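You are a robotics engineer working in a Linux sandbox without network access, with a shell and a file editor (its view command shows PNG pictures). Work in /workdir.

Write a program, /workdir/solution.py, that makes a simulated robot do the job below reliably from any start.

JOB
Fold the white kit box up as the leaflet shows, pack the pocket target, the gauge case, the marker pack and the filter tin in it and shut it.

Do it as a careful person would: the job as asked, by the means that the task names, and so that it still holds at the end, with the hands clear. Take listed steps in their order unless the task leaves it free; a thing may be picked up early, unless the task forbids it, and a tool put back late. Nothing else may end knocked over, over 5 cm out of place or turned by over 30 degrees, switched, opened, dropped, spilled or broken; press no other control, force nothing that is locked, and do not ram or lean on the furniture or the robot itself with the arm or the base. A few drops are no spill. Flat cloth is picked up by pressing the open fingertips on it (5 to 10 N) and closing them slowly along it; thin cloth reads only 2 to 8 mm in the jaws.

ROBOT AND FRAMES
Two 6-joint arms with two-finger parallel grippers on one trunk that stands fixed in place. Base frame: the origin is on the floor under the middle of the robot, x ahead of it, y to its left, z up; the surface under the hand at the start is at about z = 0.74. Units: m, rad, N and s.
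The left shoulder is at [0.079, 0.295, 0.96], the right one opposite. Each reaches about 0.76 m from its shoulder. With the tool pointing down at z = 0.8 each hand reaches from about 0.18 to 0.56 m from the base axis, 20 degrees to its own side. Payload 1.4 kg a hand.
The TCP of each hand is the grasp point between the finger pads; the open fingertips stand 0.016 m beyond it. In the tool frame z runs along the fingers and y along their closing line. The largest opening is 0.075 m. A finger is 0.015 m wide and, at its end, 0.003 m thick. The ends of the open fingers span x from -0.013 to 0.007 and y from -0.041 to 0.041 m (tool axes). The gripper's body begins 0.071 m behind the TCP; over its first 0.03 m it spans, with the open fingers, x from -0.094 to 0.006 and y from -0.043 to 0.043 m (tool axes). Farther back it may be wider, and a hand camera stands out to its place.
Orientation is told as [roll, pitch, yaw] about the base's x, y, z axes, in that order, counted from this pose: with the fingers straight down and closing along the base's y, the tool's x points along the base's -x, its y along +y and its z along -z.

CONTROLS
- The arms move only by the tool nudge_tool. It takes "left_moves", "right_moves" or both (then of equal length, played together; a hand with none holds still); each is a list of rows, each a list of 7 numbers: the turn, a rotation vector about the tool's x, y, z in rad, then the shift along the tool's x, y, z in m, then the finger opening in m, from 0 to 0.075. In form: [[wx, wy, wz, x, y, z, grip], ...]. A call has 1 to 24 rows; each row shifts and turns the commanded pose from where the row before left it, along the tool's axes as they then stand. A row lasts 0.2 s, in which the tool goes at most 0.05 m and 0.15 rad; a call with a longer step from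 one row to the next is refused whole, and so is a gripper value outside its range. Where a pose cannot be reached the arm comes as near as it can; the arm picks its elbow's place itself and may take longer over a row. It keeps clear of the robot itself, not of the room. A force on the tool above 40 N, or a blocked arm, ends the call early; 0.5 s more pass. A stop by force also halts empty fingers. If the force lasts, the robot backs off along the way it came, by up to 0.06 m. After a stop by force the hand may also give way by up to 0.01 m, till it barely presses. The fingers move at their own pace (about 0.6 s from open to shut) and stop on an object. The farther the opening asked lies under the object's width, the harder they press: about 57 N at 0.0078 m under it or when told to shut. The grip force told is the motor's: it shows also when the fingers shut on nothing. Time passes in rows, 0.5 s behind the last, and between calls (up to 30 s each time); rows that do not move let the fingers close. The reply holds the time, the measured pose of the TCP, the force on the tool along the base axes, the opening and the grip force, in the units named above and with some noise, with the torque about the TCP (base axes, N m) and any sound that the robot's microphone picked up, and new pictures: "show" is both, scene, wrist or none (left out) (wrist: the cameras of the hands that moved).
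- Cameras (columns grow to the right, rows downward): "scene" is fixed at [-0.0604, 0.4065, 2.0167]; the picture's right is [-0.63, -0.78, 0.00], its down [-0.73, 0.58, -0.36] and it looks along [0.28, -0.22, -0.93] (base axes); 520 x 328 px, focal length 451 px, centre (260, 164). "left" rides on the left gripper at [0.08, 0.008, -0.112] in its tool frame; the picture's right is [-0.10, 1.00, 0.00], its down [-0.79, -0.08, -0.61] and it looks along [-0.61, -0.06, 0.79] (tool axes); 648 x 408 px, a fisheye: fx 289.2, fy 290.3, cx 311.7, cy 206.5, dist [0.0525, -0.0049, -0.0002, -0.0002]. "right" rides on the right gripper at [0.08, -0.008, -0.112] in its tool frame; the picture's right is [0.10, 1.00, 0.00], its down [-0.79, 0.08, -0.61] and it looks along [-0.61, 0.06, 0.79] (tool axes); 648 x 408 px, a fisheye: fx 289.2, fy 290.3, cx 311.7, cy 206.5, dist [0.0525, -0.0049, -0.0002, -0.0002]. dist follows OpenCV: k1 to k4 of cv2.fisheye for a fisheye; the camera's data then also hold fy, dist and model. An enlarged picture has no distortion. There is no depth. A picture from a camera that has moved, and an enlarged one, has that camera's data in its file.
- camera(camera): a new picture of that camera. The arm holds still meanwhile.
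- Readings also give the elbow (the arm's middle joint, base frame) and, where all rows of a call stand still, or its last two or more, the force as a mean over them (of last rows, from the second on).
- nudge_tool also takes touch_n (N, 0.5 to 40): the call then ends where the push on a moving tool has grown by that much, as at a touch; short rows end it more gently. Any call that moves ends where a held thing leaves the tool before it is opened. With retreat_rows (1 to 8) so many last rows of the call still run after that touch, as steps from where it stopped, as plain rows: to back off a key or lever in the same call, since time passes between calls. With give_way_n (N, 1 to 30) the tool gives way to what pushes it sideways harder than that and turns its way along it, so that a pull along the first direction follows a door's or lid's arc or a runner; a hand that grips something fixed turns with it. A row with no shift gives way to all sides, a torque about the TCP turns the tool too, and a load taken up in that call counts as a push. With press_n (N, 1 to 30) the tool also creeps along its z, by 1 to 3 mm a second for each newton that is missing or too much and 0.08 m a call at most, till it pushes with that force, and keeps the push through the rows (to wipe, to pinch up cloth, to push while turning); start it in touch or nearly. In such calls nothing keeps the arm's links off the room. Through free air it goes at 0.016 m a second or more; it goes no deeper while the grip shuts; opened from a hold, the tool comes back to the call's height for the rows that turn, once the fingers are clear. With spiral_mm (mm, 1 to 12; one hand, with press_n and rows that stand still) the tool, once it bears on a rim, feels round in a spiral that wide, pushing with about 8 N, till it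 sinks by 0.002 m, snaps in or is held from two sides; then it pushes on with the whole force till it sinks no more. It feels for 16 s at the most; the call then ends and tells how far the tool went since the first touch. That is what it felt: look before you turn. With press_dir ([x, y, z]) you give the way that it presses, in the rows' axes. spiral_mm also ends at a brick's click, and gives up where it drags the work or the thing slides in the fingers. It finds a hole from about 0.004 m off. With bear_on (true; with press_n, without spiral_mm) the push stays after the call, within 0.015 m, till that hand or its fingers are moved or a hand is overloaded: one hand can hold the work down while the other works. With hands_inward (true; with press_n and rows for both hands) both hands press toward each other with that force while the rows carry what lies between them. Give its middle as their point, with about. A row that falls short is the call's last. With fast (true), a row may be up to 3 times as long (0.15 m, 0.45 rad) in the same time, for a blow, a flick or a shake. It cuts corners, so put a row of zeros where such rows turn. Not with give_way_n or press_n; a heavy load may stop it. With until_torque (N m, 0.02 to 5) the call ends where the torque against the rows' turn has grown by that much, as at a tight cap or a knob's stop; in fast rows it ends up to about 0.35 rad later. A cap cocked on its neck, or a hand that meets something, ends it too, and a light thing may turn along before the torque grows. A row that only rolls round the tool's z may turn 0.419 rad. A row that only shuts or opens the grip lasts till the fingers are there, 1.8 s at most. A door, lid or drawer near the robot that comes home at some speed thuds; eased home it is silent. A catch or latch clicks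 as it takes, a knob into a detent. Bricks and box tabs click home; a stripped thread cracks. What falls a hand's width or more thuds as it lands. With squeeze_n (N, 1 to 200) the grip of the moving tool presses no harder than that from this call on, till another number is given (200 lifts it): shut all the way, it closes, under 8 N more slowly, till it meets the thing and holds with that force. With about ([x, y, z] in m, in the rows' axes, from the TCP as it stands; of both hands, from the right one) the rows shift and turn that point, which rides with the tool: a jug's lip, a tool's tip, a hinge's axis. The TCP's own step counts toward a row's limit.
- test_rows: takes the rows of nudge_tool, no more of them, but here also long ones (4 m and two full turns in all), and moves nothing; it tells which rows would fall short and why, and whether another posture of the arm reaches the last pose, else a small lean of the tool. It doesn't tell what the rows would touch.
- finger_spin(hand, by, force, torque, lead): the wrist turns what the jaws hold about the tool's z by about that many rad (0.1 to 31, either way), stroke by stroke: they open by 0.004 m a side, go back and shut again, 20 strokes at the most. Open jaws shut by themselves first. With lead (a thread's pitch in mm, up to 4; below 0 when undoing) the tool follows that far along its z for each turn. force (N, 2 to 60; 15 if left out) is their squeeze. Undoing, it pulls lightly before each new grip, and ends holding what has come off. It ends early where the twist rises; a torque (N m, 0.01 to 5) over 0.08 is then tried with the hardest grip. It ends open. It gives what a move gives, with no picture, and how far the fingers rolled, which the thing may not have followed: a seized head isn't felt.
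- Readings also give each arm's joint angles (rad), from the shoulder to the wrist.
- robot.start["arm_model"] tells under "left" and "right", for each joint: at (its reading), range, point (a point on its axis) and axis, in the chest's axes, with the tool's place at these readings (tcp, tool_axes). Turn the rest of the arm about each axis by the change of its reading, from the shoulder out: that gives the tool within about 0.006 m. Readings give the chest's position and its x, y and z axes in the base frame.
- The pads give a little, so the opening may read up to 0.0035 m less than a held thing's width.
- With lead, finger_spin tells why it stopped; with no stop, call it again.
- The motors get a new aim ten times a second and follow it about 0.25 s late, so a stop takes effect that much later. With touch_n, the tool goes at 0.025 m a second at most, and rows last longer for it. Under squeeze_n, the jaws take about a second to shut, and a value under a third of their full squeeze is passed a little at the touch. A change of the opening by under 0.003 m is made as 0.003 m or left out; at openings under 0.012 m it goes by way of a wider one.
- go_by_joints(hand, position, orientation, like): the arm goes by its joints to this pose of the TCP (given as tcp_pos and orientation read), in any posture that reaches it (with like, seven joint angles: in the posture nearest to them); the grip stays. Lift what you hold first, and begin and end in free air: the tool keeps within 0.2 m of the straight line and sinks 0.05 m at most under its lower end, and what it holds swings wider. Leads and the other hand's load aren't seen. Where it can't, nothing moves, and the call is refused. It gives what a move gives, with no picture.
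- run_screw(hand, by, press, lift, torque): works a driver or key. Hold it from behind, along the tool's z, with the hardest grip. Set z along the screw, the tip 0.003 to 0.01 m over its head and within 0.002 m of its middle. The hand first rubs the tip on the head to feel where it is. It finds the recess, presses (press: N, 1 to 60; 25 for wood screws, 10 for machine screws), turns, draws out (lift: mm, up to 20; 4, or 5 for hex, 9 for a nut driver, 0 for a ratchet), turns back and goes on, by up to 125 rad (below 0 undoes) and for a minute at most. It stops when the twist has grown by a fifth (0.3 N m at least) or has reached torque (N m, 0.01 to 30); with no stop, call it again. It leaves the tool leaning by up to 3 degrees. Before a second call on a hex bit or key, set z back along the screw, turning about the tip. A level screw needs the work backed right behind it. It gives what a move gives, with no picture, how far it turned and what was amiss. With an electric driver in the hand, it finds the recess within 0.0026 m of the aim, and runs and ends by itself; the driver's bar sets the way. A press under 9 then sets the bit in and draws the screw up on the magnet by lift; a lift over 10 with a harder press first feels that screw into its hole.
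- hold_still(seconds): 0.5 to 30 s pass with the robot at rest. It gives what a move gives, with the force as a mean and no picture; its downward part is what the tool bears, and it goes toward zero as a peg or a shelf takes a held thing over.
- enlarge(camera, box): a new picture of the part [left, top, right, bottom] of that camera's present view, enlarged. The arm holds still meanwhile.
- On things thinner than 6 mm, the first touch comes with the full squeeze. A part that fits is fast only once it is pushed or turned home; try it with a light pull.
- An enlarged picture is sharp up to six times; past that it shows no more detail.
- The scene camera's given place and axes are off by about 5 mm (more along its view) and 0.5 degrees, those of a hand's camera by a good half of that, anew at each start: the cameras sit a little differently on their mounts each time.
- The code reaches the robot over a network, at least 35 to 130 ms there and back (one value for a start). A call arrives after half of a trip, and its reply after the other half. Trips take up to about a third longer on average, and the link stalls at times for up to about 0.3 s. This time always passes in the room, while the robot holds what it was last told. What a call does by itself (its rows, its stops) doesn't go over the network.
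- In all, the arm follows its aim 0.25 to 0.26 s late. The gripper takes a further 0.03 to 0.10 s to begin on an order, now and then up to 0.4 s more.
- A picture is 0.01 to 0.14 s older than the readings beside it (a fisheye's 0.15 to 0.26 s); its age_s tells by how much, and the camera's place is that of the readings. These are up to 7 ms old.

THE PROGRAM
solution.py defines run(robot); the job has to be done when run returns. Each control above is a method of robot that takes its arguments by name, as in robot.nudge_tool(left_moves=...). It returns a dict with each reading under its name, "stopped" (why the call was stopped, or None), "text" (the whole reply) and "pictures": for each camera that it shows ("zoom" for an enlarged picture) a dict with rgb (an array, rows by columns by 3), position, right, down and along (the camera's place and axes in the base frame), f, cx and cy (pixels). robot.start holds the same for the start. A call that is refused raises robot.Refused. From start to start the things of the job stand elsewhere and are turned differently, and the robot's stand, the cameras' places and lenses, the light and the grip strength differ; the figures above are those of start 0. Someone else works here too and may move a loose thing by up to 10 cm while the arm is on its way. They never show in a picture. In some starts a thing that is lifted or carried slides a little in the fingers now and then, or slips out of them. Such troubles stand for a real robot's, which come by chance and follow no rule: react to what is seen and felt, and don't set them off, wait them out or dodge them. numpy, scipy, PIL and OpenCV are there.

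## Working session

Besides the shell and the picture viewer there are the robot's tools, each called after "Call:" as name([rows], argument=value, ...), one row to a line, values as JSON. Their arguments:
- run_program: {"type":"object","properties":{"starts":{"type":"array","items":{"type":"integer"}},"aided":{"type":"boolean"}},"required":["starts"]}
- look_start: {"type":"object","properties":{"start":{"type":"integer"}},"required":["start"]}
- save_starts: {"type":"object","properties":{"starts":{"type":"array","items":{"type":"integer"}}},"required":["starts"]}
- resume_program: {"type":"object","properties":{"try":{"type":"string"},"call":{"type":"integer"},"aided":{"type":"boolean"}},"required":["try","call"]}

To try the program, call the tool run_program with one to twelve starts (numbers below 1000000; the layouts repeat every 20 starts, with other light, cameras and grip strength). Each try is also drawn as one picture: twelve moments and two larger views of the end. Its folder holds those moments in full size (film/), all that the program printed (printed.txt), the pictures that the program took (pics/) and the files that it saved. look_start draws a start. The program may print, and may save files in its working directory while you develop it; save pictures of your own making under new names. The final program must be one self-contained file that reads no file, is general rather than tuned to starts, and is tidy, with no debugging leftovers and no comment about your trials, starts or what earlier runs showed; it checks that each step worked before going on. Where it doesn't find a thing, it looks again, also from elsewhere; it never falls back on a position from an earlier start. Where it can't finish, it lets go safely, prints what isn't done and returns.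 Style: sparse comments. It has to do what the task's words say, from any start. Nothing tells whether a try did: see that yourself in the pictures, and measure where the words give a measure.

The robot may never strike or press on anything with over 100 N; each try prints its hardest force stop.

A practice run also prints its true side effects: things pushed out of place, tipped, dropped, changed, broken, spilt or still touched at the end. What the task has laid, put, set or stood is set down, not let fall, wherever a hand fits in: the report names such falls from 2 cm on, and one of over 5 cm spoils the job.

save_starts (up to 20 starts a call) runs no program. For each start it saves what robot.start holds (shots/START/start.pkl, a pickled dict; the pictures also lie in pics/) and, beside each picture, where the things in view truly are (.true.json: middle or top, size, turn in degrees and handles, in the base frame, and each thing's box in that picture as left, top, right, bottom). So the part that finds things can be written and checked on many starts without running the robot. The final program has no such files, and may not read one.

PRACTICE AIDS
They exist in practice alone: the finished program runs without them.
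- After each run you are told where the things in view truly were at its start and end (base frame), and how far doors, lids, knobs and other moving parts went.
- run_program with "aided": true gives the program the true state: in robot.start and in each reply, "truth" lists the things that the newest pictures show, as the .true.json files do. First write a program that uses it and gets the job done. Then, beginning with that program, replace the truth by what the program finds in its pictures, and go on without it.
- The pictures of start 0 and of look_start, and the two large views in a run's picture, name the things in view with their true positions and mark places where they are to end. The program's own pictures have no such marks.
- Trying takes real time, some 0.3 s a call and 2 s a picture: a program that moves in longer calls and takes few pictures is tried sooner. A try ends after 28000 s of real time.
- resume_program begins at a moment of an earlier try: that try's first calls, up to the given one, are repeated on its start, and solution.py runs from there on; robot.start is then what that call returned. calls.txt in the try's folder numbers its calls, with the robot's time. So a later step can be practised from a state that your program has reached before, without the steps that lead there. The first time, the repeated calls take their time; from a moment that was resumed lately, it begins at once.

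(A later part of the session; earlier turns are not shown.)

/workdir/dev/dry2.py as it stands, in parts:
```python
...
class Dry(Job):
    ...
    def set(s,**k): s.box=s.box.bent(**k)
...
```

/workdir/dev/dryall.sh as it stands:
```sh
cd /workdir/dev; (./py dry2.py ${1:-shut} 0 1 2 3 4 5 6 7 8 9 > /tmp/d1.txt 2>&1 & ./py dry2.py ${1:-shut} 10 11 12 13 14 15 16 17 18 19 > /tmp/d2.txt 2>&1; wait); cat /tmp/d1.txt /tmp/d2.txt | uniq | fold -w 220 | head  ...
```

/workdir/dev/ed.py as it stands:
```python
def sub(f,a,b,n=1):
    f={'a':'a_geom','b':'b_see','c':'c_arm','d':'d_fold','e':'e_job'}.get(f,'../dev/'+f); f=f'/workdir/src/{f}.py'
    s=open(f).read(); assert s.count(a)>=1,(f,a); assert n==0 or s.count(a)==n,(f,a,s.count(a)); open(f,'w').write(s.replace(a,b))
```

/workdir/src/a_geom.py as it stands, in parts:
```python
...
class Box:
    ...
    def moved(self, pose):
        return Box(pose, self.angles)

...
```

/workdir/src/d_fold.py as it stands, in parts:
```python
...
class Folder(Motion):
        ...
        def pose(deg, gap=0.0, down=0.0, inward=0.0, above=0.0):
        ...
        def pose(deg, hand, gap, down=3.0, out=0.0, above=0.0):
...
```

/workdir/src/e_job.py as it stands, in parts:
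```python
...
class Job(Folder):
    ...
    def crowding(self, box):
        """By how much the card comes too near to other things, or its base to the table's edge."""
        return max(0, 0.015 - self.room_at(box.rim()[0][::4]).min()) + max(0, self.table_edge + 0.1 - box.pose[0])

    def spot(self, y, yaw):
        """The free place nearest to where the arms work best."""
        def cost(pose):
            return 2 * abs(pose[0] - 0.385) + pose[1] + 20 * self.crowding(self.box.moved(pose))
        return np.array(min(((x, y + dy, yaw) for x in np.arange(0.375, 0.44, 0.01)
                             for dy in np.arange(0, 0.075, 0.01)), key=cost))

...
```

```bash
cd /workdir/src && sed -n 290,560p e_job.py
```

```text
        else:
            self.swing_ear(name, *((68, 1) if angle > 90 else (155, 8) if angle < 60 else (162, 8)))

    def ears(self):
        for name in ('fearL', 'fearR', 'bearR', 'bearL'):
            self.repeat('an ear does not stay in', 10, self.ear, name)

    # -- the front wall

    def front(self):
        self.hold(0, 316, 9)
        box, edge = self.look(self.left, 0, -80, 'front roll'), (15, -187.1)
        if box['front'] > 80 and (self.heard.count('click') > 1 or self.seatings > 2):
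            self.box = box.bent(front=90, roll=180)
            return True
        if box['front'] < 70:
            self.heard, self.seatings = '', 0
        if self.astray():
            self.place('sideR')
        elif box['front'] > 30:
            self.roll_in()
            self.seat_tabs()
            self.seatings += 1
        elif r := self.pinch('roll', edge, box.way(1, 0)):
            self.raise_front(edge[0], r)

    def front_wall(self):
        self.repeat('the tabs of the front wall are not in', 20, self.front)
        self.repeat('the right hand is not clear', 3, self.park, self.right)

    # -- the lid

    def turn_path(self):
        """Poses that turn the box about its middle, with the lid passing the robot's side."""
        if abs(wrap(self.box.pose[2] - self.work[2])) < 45:
            return []
        yaws = np.linspace(self.box.pose[2] % 360, 0, 9)

        def poses(x, y):
            return [(x + 0.118 * sin(yaw) - 0.04 * sin(yaw), y - 0.118 * cos(yaw), yaw) for yaw in yaws]

        def cost(centre):
            crowding = max(self.crowding(self.box.moved(pose)) for pose in poses(*centre))
            return 2 * abs(centre[0] - 0.375) + centre[1] + 20 * crowding

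        return poses(*min(((x, y) for x in np.arange(0.345, 0.43, 0.015) for y in np.arange(0.36, 0.5, 0.03)), key=cost))

    def turn_round(self):
        self.work = self.spot(0.07, 0)
        self.repeat('the box is not turned round', 4, self.place, 'sideR')

    def tuck(self, name, edge, side, least):
        """Crease a wing or the flap of the lid till it rests beyond an angle."""
        angle = self.look(self.left, 0, 240, name)[name]
        if angle > least:
            return True
        if self.astray():
            self.place('sideR')
        elif angle > 70:
            self.crush(name, edge, NEAR, 162)
        elif r := self.pinch(name, edge, side):
            if name == 'flap':
                self.overfold(name, edge, side, r, 128)
            else:
                self.flatten(name, edge, side, r, 10)

    def lid_creases(self):
        for name, X in (('wingR', 126.4), ('wingL', -126.4)):
            self.repeat('a wing does not stand', 16, self.tuck, name, (X, 230), self.box.way(0, 1), 89.5)
        self.repeat('the flap does not stand', 16, self.tuck, 'flap', (0, 335.8), self.box.way(-1, 0), 55)

    def back(self):
        if self.look(self.left, 0, 110, 'back lid', 'flap')['back'] < 10 and not self.placed(0.015, 5):
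            self.place('sideR')
            return False
        self.hold(0, 0, 10)
        self.lift_lid()
        self.park(self.left)
        self.rise(self.right)
        return self.look(self.right, 0, 0, 'back lid')['back'] > 28

    def back_wall(self):
        self.repeat('the back wall is not up', 6, self.back)

    # -- packing

    def spy(self, view, name):
        """Note the goods that a view shows; gives the named one if it is among them."""
        seen = {other: good for other in GOODS if (good := find_good(view, other)[1])}
        self.goods.update(seen)
        return seen.get(name)

    def seek(self, name):
        """Look for a good where it was last seen, then all over the right hand's part of the table."""
        arm, known = self.right, [self.goods[name].foot[:2]] if name in self.goods else []
        for xy in known + [(0.42, -0.22), self.box.pose[:2], (0.32, -0.1), (0.52, -0.15), (0.32, -0.36), (0.5, -0.36)]:
            p = np.r_[xy, TABLE + 0.15]
            if good := self.spy(self.view(arm, p, arm.upright(p, 10)), name):
                return good
        raise Unfinished(f'the {name} is not to be seen')

    def packed(self, good):
        X, Y, Z = self.box.local(good.outline).T
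        return np.abs(X).max() < 80 and np.abs(Y).max() < 86 and Z[0] < 10

    def gap(self, points, name=None):
        """How far these points are from the box's walls and from the goods but the named one."""
        X, Y, _ = self.box.local(points).T
        walls = np.abs(np.maximum(np.abs(X) - 91.5, np.maximum(-81 - Y, Y - 86.5))).min() * MM - 0.003
        return min([walls] + [good.gap(points) for good in self.goods.values() if good.name != name])

    def finger_room(self, good, turn):
        """The good's width across this turn from its own yaw, and the free space beside it there."""
        R, width = good.R @ about(UP, turn), good.size[0 if turn % 180 == 90 else 1]
        points = [good.foot + R @ [x, y * (width / 2 + 0.004), 0] for x in (-0.012, 0, 0.012) for y in (-1, 1)]
        return width, self.gap(np.array(points), good.name) + 0.004

    def free_place(self, name, turn):
        """The good laid in the box, as near to its own place as the others allow."""
        def laid(shift):
            return Good(name, self.box.at(*GOODS[name][1] + shift, 3), self.box.pose[2] - turn)

        def cost(shift):
            good = laid(shift)
            tight = max(0, 0.006 - self.gap(good.outline, name)) + max(0, 0.012 - self.finger_room(good, turn)[1]) / 2
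            return norm(shift) * MM + 30 * tight + (not self.packed(good))

        shifts = np.mgrid[-96:97:8, -64:65:8].reshape(2, -1).T
        return laid(np.zeros(2) if cost(np.zeros(2)) == 0 else min(shifts, key=cost))

    def plan_pick(self, good):
        """Fingertip poses at the good and at its place, the good's width and the opening to come with."""
        def merit(turn):
            width, room = self.finger_room(good, turn)
            return min(room, 0.012) - width / 4 + 0.002 * cos(good.yaw + turn - self.box.pose[2])

        for turn in sorted(range(0, 360, 30 if good.name == 'filter tin' else 90), key=merit, reverse=True):
            (width, room), place = self.finger_room(good, turn), self.free_place(good.name, turn)
            for spare, lean in product((0.03, 0.006 * self.setbacks), (0, 5, 10, 15, 20, 25, 30, 35, -5, -10)):
                poses = [(g.foot + UP * 0.0055, g.R @ about(UP, turn) @ about(LEFT, -lean) @ DOWN) for g in (good, place)]
                if all(self.right.reaches((p + UP * up + self.right.outward(p) * out, R))
                       for p, R in poses for up in (0, 0.08) for out in (spare, -spare / 2)):
                    return *poses, width, min(OPEN, width + 2 * np.clip(room - 0.006, 0.003, 0.008))
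        raise Unfinished(f'the {good.name} is out of reach')

    def reach_for(self, good):
        """Come down over a good by steps; gives the plan if the good is still there at the last look."""
        arm, plan = self.right, self.plan_pick(good)
        for height in (0.065, 0.028):
            (p, R), _, _, grip = plan
            if height > 0.05:
                self.swing(arm, p + UP * 0.08, R, grip=grip)
            self.line(arm, [(p + UP * height, R, grip)], rest=1, show='wrist', squeeze_n=200)
            before, good = good, self.spy(self.view(arm), good.name)
            if not good or norm(good.foot - before.foot) > 0.012:
                return None
            plan = self.plan_pick(good)
        return plan if norm(rotvec(plan[0][1] @ R.T)) < 0.3 else None

    def put(self, name):
        arm, good = self.right, self.seek(name)
        if self.packed(good):
            return True
        if not (plan := self.reach_for(good)):
            return self.rise(arm)
        (p, R), (q, Q), width, grip = plan
        self.line(arm, [(p + UP * 0.022, R, grip), (p, R)], step=0.008, rest=1)
        self.set_grip(arm, 0, rest=5, squeeze_n=25)
        if abs(arm.opening - width + 0.001) > 0.005:
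            raise Fault(f'the {name} is not in the fingers')
        self.taken_from = p, R
        self.line(arm, [(at * [1, 1, 0] + UP * (TABLE + 0.068), axes) for at, axes in plan[:2]], step=0.025, rest=1)
        self.line(arm, [(q + UP * 0.012, Q), (q, Q)], step=0.015, rest=2)
        self.taken_from, self.goods[name] = None, Good(name, q - UP * 0.0055, 0)
        self.set_grip(arm, arm.opening + 0.012, loose=True)
        self.line(arm, [(q + UP * 0.075, Q)], squeeze_n=200)

    def pack(self):
        for name in GOODS:
            self.repeat(f'the {name} is not in the box', 10, self.put, name)

    # -- shutting

    def leaning(self, toward_lid, toward_robot):
        R = tool(self.box.way(0, -sin(toward_lid), -cos(toward_lid)), self.box.way(-1, 0))
        return about(R[:, 1] * np.sign(np.cross(R[:, 1], R[:, 2]) @ self.box.way(1, 0)), toward_robot) @ R

    def on_lid(self, deg, S=135, newtons=1.2, gap=0.0):
        """The left fingertip on the lid's outer face, S from its crease, with the lid at this slope."""
        back = min(deg, 90)
        off = 27 * np.tan(np.radians(max(0, 67 - deg))) + np.interp(deg, (100, 150), (5, 3)) + gap
        p, R = self.box.bent(back=back, lid=deg - back).on('lid', 0, 134.7 + S, -off)
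        return p, self.leaning(np.interp(deg, (100, 160), (35, 25)), 25), 0, R[:, 2] * newtons

    def lower_lid(self):
        """Push the lid over with the left fingertip, while the right holds the base down as long as it has room."""
        left, right, box = self.left, self.right, self.box
        first = min(box['back'] + box['lid'], 155)
        finger = np.array([box.at(X, Y) for X, Y in ((-8, 0), (8, 0), (-11, -20), (17, -20))])
        lane = max(range(-30, 31, 2), key=lambda X: self.gap(finger + box.way(X, 0) * MM))
        if first < 100:
            self.press(right, box.at(lane, -3), self.leaning(-42, 10), 10)
        else:
            self.park(right)
        p, R, *_ = self.on_lid(first, gap=25)
        self.swing(left, p + box.way(0, 0.02, 0.03), R, grip=0)
        self.line(left, [self.on_lid(first, newtons=0, gap=15)], rest=1)
        if first < 100:
            self.line(left, [self.on_lid(deg) for deg in np.linspace(first, 120, 12)], rest=1)
            p, R = right.tip()[0], right.aim()[1]
            self.line(right, [(p, R, 0, -UP * 2), (box.at(lane, -30, 45), R), (box.at(0, -60, 70), R),
                              (box.at(0, -150, 85), R)])
        self.swing(right, box.at(0, -150, 86), self.leaning(-30, 15), grip=0)
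        stages = (122, 135), (130, 130), (140, 120), (150, 110), (160, 110)
        self.line(left, [self.on_lid(deg, S, 160 / S) for deg, S in stages if deg > first], step=0.01, rest=1)

    def tuck_flap(self):
        """Push the flap in past the front wall with the right fingertip while the left lowers the lid."""
        left, right, box, R = self.left, self.right, self.box, self.leaning(-30, 15)
        self.line(right, [(box.at(0, -120, 86), R)], rest=1)
        lead, sink = np.zeros(3), 0.0
        for deg, down, Y, Z, inward, times in ((160, 1.5, -94, 82, 1, 1), (160, 2, -84, 78, 3, 1), (160, 2.5, -76, 75, 4.5, 1),
                                               (160, 2.5, -71, 74, 5, 5), (164, 2.5, -73, 63, 5, 3),
                                               (168, 2.5, -75, 53, 5, 3), (173, 5, -78, 53, 4, 1)):
            p, Q, _, force = self.on_lid(deg, 110, down)
            for _ in range(times):
                self.play({left: left.plan([(p + UP * sink, Q, 0, force - box.way(0, 0.35 * inward))], step=0.004, rest=1),
                           right: right.plan([(box.at(0, Y, Z) + lead, R, 0, box.way(0, inward))], step=0.006, rest=1)})
                miss = box.at(0, Y, Z) - right.tip()[0]
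                lead, sink = lead + miss * [0.8, 0.8, 0.6], sink + 0.6 * (p - left.tip()[0])[2]
                if norm(miss) < 0.003:
                    break
        self.line(right, [(box.at(0, -82, 58), R), (box.at(0, -125, 75), R)])
        for deg, down in ((177, 5), (180, 7)):
            self.line(left, [self.on_lid(deg, 110, down)], step=0.004, rest=2)

    def lid(self):
        box = self.look(self.right, 0, 0, 'back lid')
        if box['back'] + box['lid'] > 172:
            return True
        self.lower_lid()
        self.tuck_flap()
        self.rise(self.left)
        self.park(self.left)

    def shut(self):
        self.repeat('the lid is not shut', 8, self.lid)
        for arm in self.arms:
            self.repeat(f'the {arm.name} hand is not clear', 3, self.park, arm)

    STEPS = (survey, sides, ears, front_wall, turn_round, lid_creases, back_wall, pack, shut)


def run(robot):
    job = Job(robot)
    try:
        for step in job.STEPS:
            step(job)
    except (Fault, Unfinished) as trouble:
        job.recover(trouble)
        print('Not done:', trouble)
```

```bash
cd /workdir/src && sed -n 260,270p b_see.py; sed -n 1,52p d_fold.py; cd ../dev; cat mk2.py; cat ov.py
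```

```text
            image = view.sample(colour, view.pixels(grid)) * view.shows(~hidden, grid)
            for yaw in range(0, 1 if name == 'filter tin' else 180, 3):
                stencil = Good(name, middle - UP * height, yaw).stencil(view.eye, n)
                match = cv2.matchTemplate(image.astype('f4'), stencil.astype('f4'), cv2.TM_CCORR) / np.abs(stencil).sum()
                j = np.unravel_index(match.argmax(), match.shape)
                if match[j] - 2 * floor > best[0]:
                    best = match[j] - 2 * floor, Good(name, grid[j[0] + n, j[1] + n] - UP * height, yaw)
    return best
# ---------------------------------------------------------------- single folds

class Folder(Motion):
    """The left hand's ways of bending a crease. Card springs back by nearly half, so they overbend."""

    def __init__(self, robot):
        super().__init__(robot)
        self.box, self.room, self.setbacks = Box([0.4, 0.2, 180]), None, 0

    def room_at(self, points):
        """How far the mat is free round these points; below zero, how far they lie over something."""
        return map_coordinates(self.room, (points[:, :2] - GROUND[0, 0, :2]).T / CELL, order=1, mode='nearest')

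    def fits(self, pose):
        """Whether the hand reaches a pose with its body clear of things that rise as steeply as the leaflet."""
        corners = pose[0] + np.array(list(product((-0.094, 0.006), (-0.043, 0.043), [-0.085]))) @ pose[1].T
        return (self.room_at(corners) + (corners[:, 2] - TABLE) * 0.57).min() > 0.01 and self.left.reaches(pose)

    def lever_poses(self, box, name, edge, side):
        c, first = box.crease(name, edge), max(0.0, box[name])
        inset = min(0.02, 0.068 - c.width)
        pivot = c.point - c.out * inset + UP * HALF
        depth = (c.edge(first) - pivot) @ c.way(90 - np.degrees(2 * HALF / (c.width + inset)))

        def pose(deg, gap=0.0, down=0.0, inward=0.0, above=0.0):
            span = c.edge(deg) - pivot
            tilt = np.degrees(np.arctan2(span @ UP, span @ c.out) - np.arcsin(depth / norm(span)))
            width = np.sqrt(span @ span - depth ** 2)
            middle = pivot + c.way(tilt) * (width + max(0, gap)) / 2 + UP * above
            force = -UP * down - c.out * inward
            torque = (np.cross(pivot - middle, force) * min(1, 0.8 + (deg - first) / 15)
                      + c.axis * 0.3 * min(1, (deg - first) / 19))
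            return middle, tool(-c.way(tilt + 90), side), np.clip(width + gap, 0, OPEN), wrench(force, torque)

        return pose, first, most(lambda deg: self.left.reaches(pose(deg + 6)), 18, 48)

    def lever(self, name, edge, side):
        """Stand one fingertip inside a crease, clamp the other on the flat panel's edge and tip the hand over."""
        arm, (pose, first, last) = self.left, self.lever_poses(self.box, name, edge, side)
        down = max(19, 25 - 3 * self.setbacks)
        self.swing(arm, *pose(first, above=0.07)[:2], grip=pose(first, 0.006)[2])
        self.line(arm, [pose(first, 0.006, above=0.004)], rest=1, squeeze_n=19)
        self.line(arm, [pose(first, 0.006, 2)] * 2 + [pose(first, 0.006, 12, 1), pose(first, 0.006, down, 6)], rest=1)
        p, R, _, push = pose(first, 0, down, 6)
        self.line(arm, [(p, R, 0, push)], grip=0, rest=4)
        self.line(arm, [pose(deg, -1, down, 6) for deg in np.linspace(first, last, 7)[1:]], turn=0.14, loose=True)
        (p, R), grip = arm.tip(), arm.opening + 0.01
        self.line(arm, [(p, R, arm.grip, arm.push * 0.55)], loose=True)
        p = p + R[:, 1] * np.sign(R[2, 1]) * 0.005
        self.line(arm, [(p, R, grip, -UP * 8), (p, R, grip, -UP * 2)], grip=grip, squeeze_n=200, loose=True)
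        self.line(arm, [(p - R[:, 2] * 0.02 + UP * 0.01, R), (p + UP * 0.07, tool(-UP, side))], step=0.03)

# mk2.py [final] [truth=1] [upto=step] [from=run:step] [exp=file]
import sys,glob,base64,re
A=dict((a.split('=')+[1])[:2] for a in sys.argv[1:]); src='\n\n'.join(open(f).read() for f in sorted(glob.glob('/workdir/src/*.py')))
if 'final' not in A:
    if 'from' in A:
        run,step=A.pop('from').split(':'); d=glob.glob(f'/workdir/runs/{run}*')[0]; A['after']=step
        A['state']=base64.b64encode(open(f'{d}/state_{step}.pkl','rb').read()).decode()
        print(d.split('/')[-1],re.findall(f'== saved {step} at call (\\d+)',open(d+'/say.txt').read()))
    src+=open('/workdir/dev/ov.py').read()+(open(f'/workdir/dev/{A["exp"]}.py').read() if 'exp' in A else '')+f'\nCFG={A!r}\n'
open('/workdir/solution.py','w').write(src); compile(src,'s','exec')


# ======== development overlay
import pickle,sys,base64,traceback,time,zlib
LOG=[]
SHORT={'right side':'sideR','left side':'sideL','right front ear':'fearR','left front ear':'fearL','right back ear':'bearR','left back ear':'bearL','front wall':'front','wall top':'top','inner wall':'inner','back wall':'back','lid':'lid','lid flap':'flap','right lid wing':'wingR','left lid wing':'wingL'}
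GOODN=('pocket target','gauge case','marker pack','filter tin')
def say(*a): LOG.append(dict(tag='say',t=' '.join(str(np.round(x,1)) if isinstance(x,(np.ndarray,float)) else str(x) for x in a)))
def I(v): return '['+' '.join(f'{x:.0f}' for x in v)+']'
def felt(a):
    p,R,P,A=a.chain.forward(a.q); lag=a.friction(a.q)
    return np.linalg.lstsq(np.cross(A,p+R@TIP-P)/(STIFFNESS*lag)[:,None],(a.asked-a.q)/lag-a.lead,rcond=None)[0]
class Spy:
    def __init__(s,robot): s._r=robot; s.start=robot.start; s.Refused=robot.Refused; s.n=0
    def __getattr__(s,name):
        def f(**k):
            r=getattr(s._r,name)(**k); s.n+=1
            return r
        return f
def where():
    f=sys._getframe(2); out=[]
    while f:
        if f.f_code.co_name not in ('call','play','line','repeat','run','<module>','look','estimate','<lambda>','views','main') and 'solution' in f.f_code.co_filename: out.append(f.f_code.co_name)
        f=f.f_back
    return '.'.join(out[:2][::-1])
class Dev(Job):
    T=None
    def note_truth(s,r):
        if s.T is None: s.T=dict(ang={},goods={},box=None,boff=np.zeros(3),tilt=0)
        T=s.T; ch=[]
        for t in r.get('truth',[]):
            k=SHORT.get(t['name'][14:])
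            if k and 'now' in t:
                if abs(t['now']-T.setdefault('shown',{}).get(k,0))>1.5: T['shown'][k]=t['now']; ch.append(f'{k}={t["now"]:.0f}')
                T['ang'][k]=t['now']
            elif t['name']=='white kit box':
                b=np.r_[t['centre'][:2],t['yaw']]
                if T['box'] is None or norm((b-T.get('sb',b))[:2])>.0015 or abs(wrap(b[2]-T.get('sb',b)[2]))>1.5 or abs(t.get('tilt',0)-T['tilt'])>1: ch.append(f'BOX{I(b*[1e3,1e3,1])}'+(f't{t["tilt"]}' if t.get('tilt') else '')); T['sb']=b
                T['box']=b; T['tilt']=t.get('tilt',0)
            elif t['name'] in GOODN:
                g=np.r_[t['centre'],t.get('yaw',0),t.get('tilt',0)]; o=T['goods'].get(t['name'])
                if o is not None and norm((g-o)[:3])>.002: ch.append(t['name'][:5]+I(g*[1e3,1e3,1e3,1,1]))
                T['goods'][t['name']]=g
        return ' '.join(ch)
    def call(s,control,**k):
        if not hasattr(s,'rng'): s.rng=np.random.default_rng(int(s.robot.start['pictures']['left']['rgb'].sum()))
        try:
            mv=[a for a in s.arms if a.name+'_moves' in k]; w=where()
            pr=float(CFG.get('chaos',0))*(8 if re.search('roll_in|seat_tabs|lower_lid|tuck_flap|lift_lid|raise_front',w) else 1)*(s.robot.n>24)
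            if mv and 'show' not in k and s.rng.random()<pr and not w.startswith('recover'):
                n=s.rng.integers(1,len(k[mv[0].name+'_moves'])+1); k=dict(k); cmd={a:a.command for a in s.arms}; G={a:a.grip for a in s.arms}
                for a in mv:
                    k[a.name+'_moves']=k[a.name+'_moves'][:n]; p,R=a.command
                    for m in k[a.name+'_moves']: p,R=p+R@m[3:6],R@matrix(m[:3])
                    cmd[a]=p,R; G[a]=m[6]
                r=Job.call(s,control,**k); rows={}
                for a in s.arms:
                    (p,R),(q,Q)=cmd[a],read_pose(r,a.name); rows[a.name+'_moves']=[]
                    for f in (.5,1):
                        d,w_=R.T@(q-p)*f,rotvec(R.T@Q)*f; d*=min(1,.049/max(norm(d),1e-9)); w_*=min(1,.148/max(norm(w_),1e-9))
                        rows[a.name+'_moves'].append([*map(float,w_),*map(float,d),float(np.clip(G[a],0,OPEN))]); p,R=p+R@d,R@matrix(w_)
                s.note_truth(r); keep={a.name+x:r[a.name+x] for a in s.arms for x in('_tcp_pos','_orientation')}
                r=Job.call(s,control,**rows); r=s.reply={**r,**keep,'stopped':r['stopped'] or f'stopped in row {n}: CHAOS'}
            else: r=Job.call(s,control,**k)
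        except Fault as e: say('REFUSED',control,e); raise
        s.pend=(where(),[a for a in s.arms if a.name+'_moves' in k],s.note_truth(r),control)
        if control!='nudge_tool': s.trace()
        return r
    def trace(s):
        if not getattr(s,'pend',None): return
        w,arms,ch,control=s.pend; s.pend=None; r=s.reply; b=s.box or Box([0,0,0]); t=f'  {s.robot.n} {w}'
        for a in arms:
            (p,R),(q,Q)=a.tip(),a.aim(); t+=f' {a.name[0].upper()}{I(b.local(p))} e{I((p-q)@b.R/MM)} F{I(felt(a)@b.R)} w{I(np.degrees(rotvec(R@Q.T)@b.R))} o{a.opening/MM:.1f}/{a.squeeze:.0f}'
        bad=r['stopped'] or next((x for x in r['text'].split('\n') if 'out of reach' in x),'')
        say(t,ch,r.get('heard') or '',('!! '+bad[:150]) if bad else '')
    def play(s,*a,**k):
        try: Job.play(s,*a,**k)
        finally: s.trace()
    def line(s,arm,wp,*a,**k):
        if CFG.get('drop') and s.taken_from and sys._getframe(1).f_code.co_name=='put' and k.get('step')==.025 and s.rng.random()<float(CFG['drop']):
            f=s.rng.choice([.3,.6,.8,1,1]); Job.line(s,arm,[wp[0],(wp[0][0]+f*(wp[1][0]-wp[0][0]),wp[1][1])],*a,**k)
            s.set_grip(arm,.07,rest=3,loose=True); s.set_grip(arm,0,rest=4,loose=True); raise Fault(f'DROP {f}')
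        return Job.line(s,arm,wp,*a,**k)
    def recover(s,fault):
        say('FAULT',s.robot.n,where(),str(fault)[:200],[f.name for f in traceback.extract_tb(fault.__traceback__)][1:5]); Job.recover(s,fault)
        s.nf=getattr(s,'nf',0)+1
        if s.nf==int(CFG.get('strict',99)): raise Unfinished('strict')
    def repeat(s,what,times,*a): return Job.repeat(s,what,min(times,int(CFG.get('times',99))),*a)
    def view(s,arm,*a,**k):
        v=Job.view(s,arm,*a,**k); c=s.reply['pictures'][arm.name]
        v.id=len(LOG); LOG.append(dict(tag='view',n=s.robot.n,where=where(),arm=arm.name,pic={**c,'rgb':cv2.imencode('.jpg',c['rgb'],[cv2.IMWRITE_JPEG_QUALITY,95])[1]},eye=v.eye,axes=v.axes,tip=arm.tip(),opening=arm.opening,T=pickle.loads(pickle.dumps(s.T))))
        return v
    def true_box(s): return Box(s.T['box']+s.T['boff'],s.T['ang'])
    def estimate(s,views,*a,**k):
        e=dict(tag='look',n=s.robot.n,where=where(),ids=[v.id for v in views],args=a,kw=k,prior=(s.box.pose,s.box.angles),T=pickle.loads(pickle.dumps(s.T))); LOG.append(e)
        aided=s.T['box'] is not None
        if CFG.get('truth'): b=s.true_box(); msg=''
        else:
            t0=time.time(); b=Job.estimate(s,views,*a,**k); msg=f'{time.time()-t0:.1f}s'
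            if b is None: say('look',s.robot.n,e['where'],'NOT FOUND'); return b
            if aided:
                t=s.true_box(); d=b.pose-t.pose; d[2]=wrap(d[2])
                msg+=f' ERR {I(d*[1e3,1e3,1])} '+' '.join(f'{n}{b[n]-t[n]:+.0f}' for n in NAMES[1:] if abs(b[n]-t[n])>3)
        e['got']=(b.pose,b.angles)
        say('look',s.robot.n,e['where'],I(b.pose*[1e3,1e3,1]),' '.join(f'{n}={b[n]:.0f}' for n in NAMES[1:] if abs(b[n]-s.box[n])>2.5),msg)
        return b
    def spy(s,view,name):
        if CFG.get('truth'):
            for k,g in s.T['goods'].items(): s.goods[k]=Good(k,np.r_[g[:2]+s.T['boff'][:2],g[2]-GOODS[k][0][2]/2e3],g[3]+90)
            return s.goods.get(name)
        g=Job.spy(s,view,name); msg=''
        if g and name in s.T['goods']:
            t=s.T['goods'][name]; msg=f'ERR {I((g.foot+UP*g.size[2]/2-t[:3]-np.r_[s.T["boff"][:2],0])*1e3)} {(g.yaw-t[3]+45)%90-45:.0f}'
        if name: say('spy',s.robot.n,name[:6],(I(g.foot*1e3),g.yaw) if g else None,msg)
        return g
    def map_table(s,views):
        Job.map_table(s,views)
        if s.T['box'] is not None: s.T['boff']=s.box.pose-s.T['box']; s.T['boff'][2]=wrap(s.T['boff'][2])
        LOG.append(dict(tag='map',room=s.room,box=s.box.pose)); say('edge',s.table_edge*1e3,'boff',s.T['boff']*[1e3,1e3,1])
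    def save(s,name):
        d={k:v for k,v in s.__dict__.items() if k not in('rng','robot','reply','arms','left','right','box','pend')}
        d['goods']={k:(g.foot,g.yaw) for k,g in s.goods.items()}; d['box']=(s.box.pose,s.box.angles); d['n']=s.robot.n
        d['arms']=[({k:v for k,v in a.__dict__.items() if k!='chain'},a.chain.__dict__) for a in s.arms]
        open(f'state_{name}.pkl','wb').write(zlib.compress(pickle.dumps(d))); say('== saved',name,'at call',s.robot.n,f't={s.reply["time_s"]:.0f}')
def restore(blob,spy):
    d=pickle.loads(zlib.decompress(blob)); s=Dev.__new__(Dev); s.robot=spy; s.reply=spy.start; spy.n=d.pop('n'); arms=[]
    for ad,cd in d.pop('arms'):
        a=Arm.__new__(Arm); a.__dict__.update(ad); a.chain=Chain.__new__(Chain); a.chain.__dict__.update(cd); arms.append(a)
    s.__dict__.update(d); s.box=Box(*s.box); s.taken_from=None; s.looked=None; s.too_flat=12; s.setbacks=0; s.seatings=0; s.set_down=set(); s.nf=0; s.goods={k:Good(k,*g) for k,g in d.get('goods',{}).items()}; s.arms=tuple(arms); s.left,s.right=arms
    return s
def run(robot):
    np.set_printoptions(suppress=True); spy=Spy(robot); names=[f.__name__ for f in Job.STEPS]
    if CFG.get('state'): s=restore(base64.b64decode(CFG['state']),spy)
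    else: s=Dev(spy); s.note_truth(robot.start)
    try:
        if 'main' in globals() and CFG.get('state'): main(s)
        else:
            for n in names[names.index(CFG['after'])+1 if CFG.get('after') else 0:names.index(CFG.get('upto','shut'))+1]:
                getattr(s,n)(); s.save(n)
            if 'main' in globals(): main(s)
        say('END ok',' '.join(f'{k}={v:.0f}' for k,v in s.T['ang'].items()))
    except (Fault,Unfinished) as e:
        say('END FAILED',s.robot.n,repr(e)[:200],[f.name for f in traceback.extract_tb(e.__traceback__)][1:6])
        Job.recover(s,e); print('Not done:',e)
    except Exception: say('END CRASH',traceback.format_exc()[-700:])
    pickle.dump(LOG,open('log.pkl','wb')); open('say.txt','w').write('\n'.join(e['t'] for e in LOG if e['tag']=='say')+'\n')
```

```bash
cd /workdir/dev && grep -n -B4 -A3 "robot's body" ../runs/107_start115/say.txt | cut -c1-260 | head -60; echo; grep -c "seat_tabs" ../runs/106_start*/say.txt; grep -l "robot's body" ../runs/10[4-7]_start*/say.txt
```

```text
222-  204 view.swing L[13 18 149] e[0 -2 -1] F[0 1 2] w[0 0 0] o74.6/0   
223-look 204 ears.ear [378 320 180]  1.1s ERR [-2 -2 0] 
224-  205 swing_ear.swing   
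225-  206 swing_ear.swing L[112 116 94] e[-0 0 1] F[-0 -0 -1] w[0 0 0] o44.6/0   
226:  207 ear.swing_ear L[114 114 50] e[-0 -0 0] F[0 0 0] w[0 -0 0] o44.6/0   !! left hand out of reach, approached as far as the arm can: row 4 (row 4: the arm would meet the robot's body; short by 0.016 m and 0.0 rad)
227:FAULT 207 ears left hand out of reach, approached as far as the arm can: row 4 (row 4: the arm would meet the robot's body; short by 0.016 m and 0.0 rad) ['ear', 'swing_ear', 'line', 'line']
228-  208 recover.set_grip L[110 118 51] e[-5 3 1] F[0 -0 -1] w[1 1 0] o64.6/0   
229-  209 recover.rise L[112 117 119] e[2 -1 -3] F[-0 0 1] w[-1 -1 0] o64.6/0   
230-  210 recover.rise R[4 319 6] e[-1 -1 3] F[-1 -1 -7] w[0 0 -1] o0.0/46   
--
239-  219 view.swing L[13 18 149] e[-0 -2 -1] F[0 1 2] w[0 0 0] o74.6/0   
240-look 219 ears.ear [378 320 180]  1.4s ERR [-3 -3 0] 
241-  220 swing_ear.swing   
242-  221 swing_ear.swing L[111 116 93] e[-2 0 -0] F[0 0 0] w[0 0 -0] o44.6/0   
243:  222 ear.swing_ear L[114 115 50] e[-0 -0 0] F[0 0 0] w[0 -0 0] o44.6/0   !! left hand out of reach, approached as far as the arm can: row 4 (row 4: the arm would meet the robot's body; short by 0.015 m and 0.0 rad)
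244:FAULT 222 ears left hand out of reach, approached as far as the arm can: row 4 (row 4: the arm would meet the robot's body; short by 0.015 m and 0.0 rad) ['ear', 'swing_ear', 'line', 'line']
245-  223 recover.set_grip L[111 116 51] e[-3 1 1] F[0 -0 -1] w[0 0 0] o64.6/0   
246-  224 recover.rise L[113 115 116] e[1 -1 -6] F[1 1 6] w[-0 -1 -0] o64.6/0   
247-  225 recover.rise R[6 317 6] e[-1 -1 2] F[-1 -0 -6] w[-0 0 -0] o0.0/46   
--
511-  474 view.swing L[-14 241 149] e[-1 0 -1] F[-0 -0 1] w[-0 -0 0] o75.0/0   
512-look 474 lid_creases.tuck [348 73 5] wingR=99 0.6s ERR [0 -1 0] front+4 top-8 inner+8
513-  475 lever.swing   
514-  476 lever.swing L[-95 231 73] e[2 2 2] F[-0 -0 -1] w[-0 -0 0] o65.0/0   
515:  477 pinch.lever L[-96 230 67] e[0 0 -0] F[0 0 0] w[-0 0 0] o65.0/0   !! left hand out of reach, approached as far as the arm can: row 1 (row 1: the arm would meet the robot's body; short by 0.012 m and 0.017 rad)
516:FAULT 477 lid_creases left hand out of reach, approached as far as the arm can: row 1 (row 1: the arm would meet the robot's body; short by 0.012 m and 0.017 rad) ['tuck', 'pinch', 'lever', 'line']
517-  478 recover.set_grip L[-96 231 66] e[0 1 -0] F[-0 -0 1] w[0 0 0] o74.8/0   
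518-  479 recover.rise L[-102 232 119] e[-4 1 -3] F[0 -0 2] w[0 1 0] o75.0/0   
519-  480 view.swing   
--
522-  483 view.swing L[-12 241 149] e[1 1 -1] F[-0 -0 1] w[-0 -0 -0] o75.0/0   
523-look 483 lid_creases.tuck [347 73 5]  0.8s ERR [-0 -1 0] front+4 top-8 inner+8
524-  484 lever.swing   
525-  485 lever.swing L[-94 227 73] e[3 -3 1] F[0 1 -3] w[-0 -0 0] o65.0/0   
526:  486 pinch.lever L[-96 227 65] e[0 0 -0] F[0 0 0] w[-0 0 0] o65.0/0   !! left hand out of reach, approached as far as the arm can: row 1 (row 1: the arm would meet the robot's body; short by 0.01 m and 0.017 rad)
527:FAULT 486 lid_creases left hand out of reach, approached as far as the arm can: row 1 (row 1: the arm would meet the robot's body; short by 0.01 m and 0.017 rad) ['tuck', 'pinch', 'lever', 'line']
528-  487 recover.set_grip L[-95 227 65] e[1 1 -1] F[-0 -0 2] w[0 -0 -0] o75.0/0   
529-  488 recover.rise L[-100 230 118] e[-2 2 -4] F[-0 -1 6] w[0 0 0] o75.0/0   
530-  489 view.swing   
--
533-  492 view.swing L[-12 241 149] e[1 1 -1] F[-0 -0 2] w[-0 -0 0] o75.0/0   
534-look 492 lid_creases.tuck [347 73 5]  0.8s ERR [-0 -1 0] front+3 top-8 inner+8
535-  493 lever.swing   
536-  494 lever.swing L[-93 227 71] e[4 -3 -1] F[-0 0 1] w[-0 -0 -1] o65.0/0   
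537:  495 pinch.lever L[-94 227 62] e[0 0 -0] F[0 0 0] w[-0 0 0] o65.0/0   !! left hand out of reach, approached as far as the arm can: row 1 (row 1: the arm would meet the robot's body; short by 0.008 m and 0.017 rad)
538:FAULT 495 lid_creases left hand out of reach, approached as far as the arm can: row 1 (row 1: the arm would meet the robot's body; short by 0.008 m and 0.017 rad) ['tuck', 'pinch', 'lever', 'line']
539-  496 recover.set_grip L[-94 227 62] e[0 1 0] F[-0 -0 0] w[0 0 0] o74.8/0   
540-  497 recover.rise L[-99 230 119] e[-2 2 -3] F[-0 -1 4] w[0 1 0] o75.0/0   
541-  498 view.swing   
--
544-  501 view.swing L[-14 242 149] e[-1 2 -1] F[-0 -0 2] w[-0 -0 0] o75.0/0   
545-look 501 lid_creases.tuck [348 73 5]  0.9s ERR [-0 -1 0] front+3 top-8 inner+8
546-  502 lever.swing   
547-  503 lever.swing L[-93 232 72] e[3 2 0] F[-1 -1 3] w[-0 -0 0] o65.0/0   
548:  504 pinch.lever L[-96 232 65] e[0 0 -0] F[0 0 0] w[-0 0 0] o65.0/0   !! left hand out of reach, approached as far as the arm can: row 1 (row 1: the arm would meet the robot's body; short by 0.011 m and 0.017 rad)
549:FAULT 504 lid_creases left hand out of reach, approached as far as the arm can: row 1 (row 1: the arm would meet the robot's body; short by 0.011 m and 0.017 rad) ['tuck', 'pinch', 'lever', 'line']
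550-  505 recover.set_grip L[-95 232 65] e[0 0 -0] F[-0 -0 1] w[0 -0 0] o74.8/0   
551-  506 recover.rise L[-101 231 120] e[-3 -1 -2] F[0 0 1] w[0 1 0] o75.0/0   
552-  507 view.swing   
--

../runs/106_start72/say.txt:6
../runs/106_start78/say.txt:5
../runs/106_start80/say.txt:11
../runs/106_start81/say.txt:9
../runs/106_start82/say.txt:4
../runs/106_start83/say.txt:5
../runs/106_start85/say.txt:5
../runs/106_start86/say.txt:5
../runs/106_start87/say.txt:5
../runs/106_start88/say.txt:6
../runs/106_start90/say.txt:5
../runs/106_start99/say.txt:5
../runs/104_start52/say.txt
../runs/106_start88/say.txt
../runs/107_start115/say.txt
```

```bash
cd /workdir/dev && grep -n -B3 -A1 "robot's body" ../runs/106_start88/say.txt ../runs/104_start52/say.txt | cut -c1-280 | head -30; grep -n "^look.*ear" ../runs/107_start115/say.txt | head -12; sed -n 170,262p ../runs/107_start115/say.txt | grep -E "sideR|look" | cut -c1-200
```

```text
../runs/106_start88/say.txt-297-  276 lever.swing   
../runs/106_start88/say.txt-298-  277 lever.swing L[-94 230 71] e[3 0 -1] F[-1 -1 3] w[-0 -0 0] o66.0/0   
../runs/106_start88/say.txt-299-  278 pinch.lever L[-100 230 5] e[-1 -0 -1] F[0 0 -1] w[0 -0 0] o66.0/0   
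../runs/106_start88/say.txt:300:  279 pinch.lever L[-102 229 3] e[0 0 -0] F[0 0 0] w[-0 0 0] o65.8/0   !! left hand out of reach, approached as far as the arm can: row 5 (row 5: the arm would meet the robot's body; short by 0.004 m and 0.017 rad)
../runs/106_start88/say.txt:301:FAULT 279 lid_creases left hand out of reach, approached as far as the arm can: row 5 (row 5: the arm would meet the robot's body; short by 0.004 m and 0.017 rad) ['tuck', 'pinch', 'lever', 'line']
../runs/106_start88/say.txt-302-  280 recover.set_grip L[-98 229 3] e[4 0 1] F[-0 0 -1] w[0 -1 0] o74.6/0   
--
../runs/104_start52/say.txt-431-spy 397 pocket ('[286 -237 743]', 0) ERR [-6 2 -1] 0
../runs/104_start52/say.txt-432-  398 put.reach_for R[-103 -309 38] e[-0 -2 2] F[1 0 -3] w[-0 -0 -0] o60.0/0   
../runs/104_start52/say.txt-433-spy 398 pocket ('[286 -236 743]', 0) ERR [-6 3 -1] 0
../runs/104_start52/say.txt:434:  399 pack.put R[-103 -309 38] e[0 -1 0] F[0 0 0] w[0 -0 -0] o60.0/0   !! right hand out of reach, approached as far as the arm can: row 1 (row 1: the arm would meet the robot's body; short by 0.007 m and 0.0 rad)
../runs/104_start52/say.txt:435:FAULT 399 pack right hand out of reach, approached as far as the arm can: row 1 (row 1: the arm would meet the robot's body; short by 0.007 m and 0.0 rad) ['put', 'line', 'play', 'play']
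../runs/104_start52/say.txt-436-  400 recover.set_grip R[-104 -309 37] e[-1 -1 -2] F[-0 -0 2] w[-0 0 -0] o75.0/0   
--
../runs/104_start52/say.txt-444-spy 406 pocket ('[286 -237 743]', 0) ERR [-6 2 -1] 0
../runs/104_start52/say.txt-445-  407 put.reach_for R[-103 -308 38] e[-0 -0 1] F[1 0 -2] w[0 -0 0] o60.0/0   
../runs/104_start52/say.txt-446-spy 407 pocket ('[286 -237 743]', 0) ERR [-6 2 -1] 0
../runs/104_start52/say.txt:447:  408 pack.put R[-103 -308 36] e[0 -1 0] F[0 0 0] w[0 -0 -0] o60.0/0   !! right hand out of reach, approached as far as the arm can: row 1 (row 1: the arm would meet the robot's body; short by 0.006 m and 0.0 rad)
../runs/104_start52/say.txt:448:FAULT 408 pack right hand out of reach, approached as far as the arm can: row 1 (row 1: the arm would meet the robot's body; short by 0.006 m and 0.0 rad) ['put', 'line', 'play', 'play']
../runs/104_start52/say.txt-449-  409 recover.set_grip R[-103 -308 36] e[0 -1 -0] F[-0 -0 0] w[0 -0 -0] o75.0/0   
--
../runs/104_start52/say.txt-457-spy 415 pocket ('[286 -237 743]', 0) ERR [-6 2 -1] 0
../runs/104_start52/say.txt-458-  416 put.reach_for R[-103 -308 37] e[-0 -0 1] F[0 0 -1] w[-0 0 0] o60.0/0   
../runs/104_start52/say.txt-459-spy 416 pocket ('[286 -237 743]', 0) ERR [-6 2 -1] 0
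../runs/104_start52/say.txt:460:  417 pack.put R[-103 -308 37] e[0 -0 0] F[0 0 0] w[0 -0 -0] o60.0/0   !! right hand out of reach, approached as far as the arm can: row 1 (row 1: the arm would meet the robot's body; short by 0.006 m and 0.0 rad)
../runs/104_start52/say.txt:461:FAULT 417 pack right hand out of reach, approached as far as the arm can: row 1 (row 1: the arm would meet the robot's body; short by 0.006 m and 0.0 rad) ['put', 'line', 'play', 'play']
../runs/104_start52/say.txt-462-  418 recover.set_grip R[-103 -308 37] e[-0 -0 0] F[0 -0 -0] w[0 0 -0] o75.0/0   
--
../runs/104_start52/say.txt-470-spy 424 pocket ('[285 -237 743]', 0) ERR [-7 2 -1] 0
../runs/104_start52/say.txt-471-  425 put.reach_for R[-104 -309 39] e[-0 -1 2] F[1 1 -4] w[-0 -0 -0] o60.0/0   
30:look 27 sides.bring_near [449 163 169]  0.6s ERR [-0 -1 0] 
100:look 90 sides.side [405 319 178] sideR=93 fearR=-34 bearR=-34 1.7s ERR [-3 -3 -0] 
172:look 156 sides.side [345 319 184] sideL=94 fearL=-39 bearL=-39 1.8s ERR [-3 -3 -0] 
193:look 174 ears.ear [379 320 180]  0.8s ERR [-3 -2 0] 
206:look 187 ears.ear [378 319 180] fearL=88 0.8s ERR [-3 -3 -0] 
219:look 201 ears.ear [378 320 180] fearR=89 1.0s ERR [-3 -3 0] 
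223:look 204 ears.ear [378 320 180]  1.1s ERR [-2 -2 0] 
240:look 219 ears.ear [378 320 180]  1.4s ERR [-3 -3 0] 
257:look 234 ears.ear [378 320 180]  1.0s ERR [-3 -2 0] 
270:look 247 ears.ear [378 320 180] bearR=89 1.1s ERR [-3 -2 0] 
283:look 260 ears.ear [378 320 180] bearL=89 1.8s ERR [-3 -2 0] 
301:look 275 front_wall.front [378 320 180] top=4 inner=14 7.5s ERR [-3 -3 0] fearL+14
look 156 sides.side [345 319 184] sideL=94 fearL=-39 bearL=-39 1.8s ERR [-3 -3 -0] 
look 168 sides.place [378 320 180] sideL=90 0.7s ERR [-3 -2 -0] 
look 174 ears.ear [379 320 180]  0.8s ERR [-3 -2 0] 
look 187 ears.ear [378 319 180] fearL=88 0.8s ERR [-3 -3 -0] 
look 201 ears.ear [378 320 180] fearR=89 1.0s ERR [-3 -3 0] 
look 204 ears.ear [378 320 180]  1.1s ERR [-2 -2 0] 
look 219 ears.ear [378 320 180]  1.4s ERR [-3 -3 0] 
look 234 ears.ear [378 320 180]  1.0s ERR [-3 -2 0] 
```

```bash
cd /workdir/dev && cat > /tmp/e1.py <<'EOF'
from ed import sub
sub('e', """        self.goods, self.taken_from = {}, None
""", """        self.goods, self.taken_from, self.work = {}, None, None
""")
sub('e', """        \"\"\"Set down what is carried, let go and lift the hands.\"\"\"
""", """        \"\"\"Set down what is carried, let go and lift the hands; work farther out if the arm was cramped.\"\"\"
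        if "robot's body" in str(fault) and self.work is not None:
            self.work = self.spot(self.work[0] + 0.02, *self.work[1:])
""")
sub('e', """    def spot(self, y, yaw):
        \"\"\"The free place nearest to where the arms work best.\"\"\"
        def cost(pose):
            return 2 * abs(pose[0] - 0.385) + pose[1] + 20 * self.crowding(self.box.moved(pose))
        return np.array(min(((x, y + dy, yaw) for x in np.arange(0.375, 0.44, 0.01)
                             for dy in np.arange(0, 0.075, 0.01)), key=cost))
""", """    def spot(self, x, y, yaw):
        \"\"\"The free place for the box nearest to this pose.\"\"\"
        def cost(pose):
            return 2 * abs(pose[0] - x) + pose[1] + 20 * self.crowding(self.box.moved(pose))
        poses = product(np.arange(0.38, 0.435, 0.01), y + np.arange(0, 0.075, 0.01), [yaw])
        return np.array(min(poses, key=cost))
""")
sub('e', "self.spot(0.32, 180)", "self.spot(0.39, 0.32, 180)")
sub('e', "self.spot(0.07, 0)", "self.spot(0.39, 0.07, 0)")
sub('ov', " s.set_down=set();", "")
EOF
PYTHONPATH=. python3 /tmp/e1.py && grep -n "spot" dry2.py; bash dryall.sh 2>&1 | tail -25 | cut -c1-200
```

```text
0 ok 526 144; 1 ok 510 141; 2 ok 525 144; 3 ok 525 144; 4 ok 510 138; 5 ok 525 144; 6 ok 525 144; 7 ok 525 144; 8 ok 525 144; 9 ok 510 138; 10 ok 525 144; 11 ok 510 138; 12 ok 509 138; 13 ok 510 138; 
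 525 144; 16 ok 525 144; 17 ok 525 144; 18 ok 526 144; 19 ok 525 144; 
```

```bash
cd /workdir/dev && cat dryall.sh; ./py dry2.py shut 14 15 2>&1 | tail -3; python3 mk2.py strict=10
```

```text
cd /workdir/dev; (./py dry2.py ${1:-shut} 0 1 2 3 4 5 6 7 8 9 > /tmp/d1.txt 2>&1 & ./py dry2.py ${1:-shut} 10 11 12 13 14 15 16 17 18 19 > /tmp/d2.txt 2>&1; wait); cat /tmp/d1.txt /tmp/d2.txt | uniq | fold -w 220 | head -30
14 ok 510 138; 15 ok 525 144; 
```

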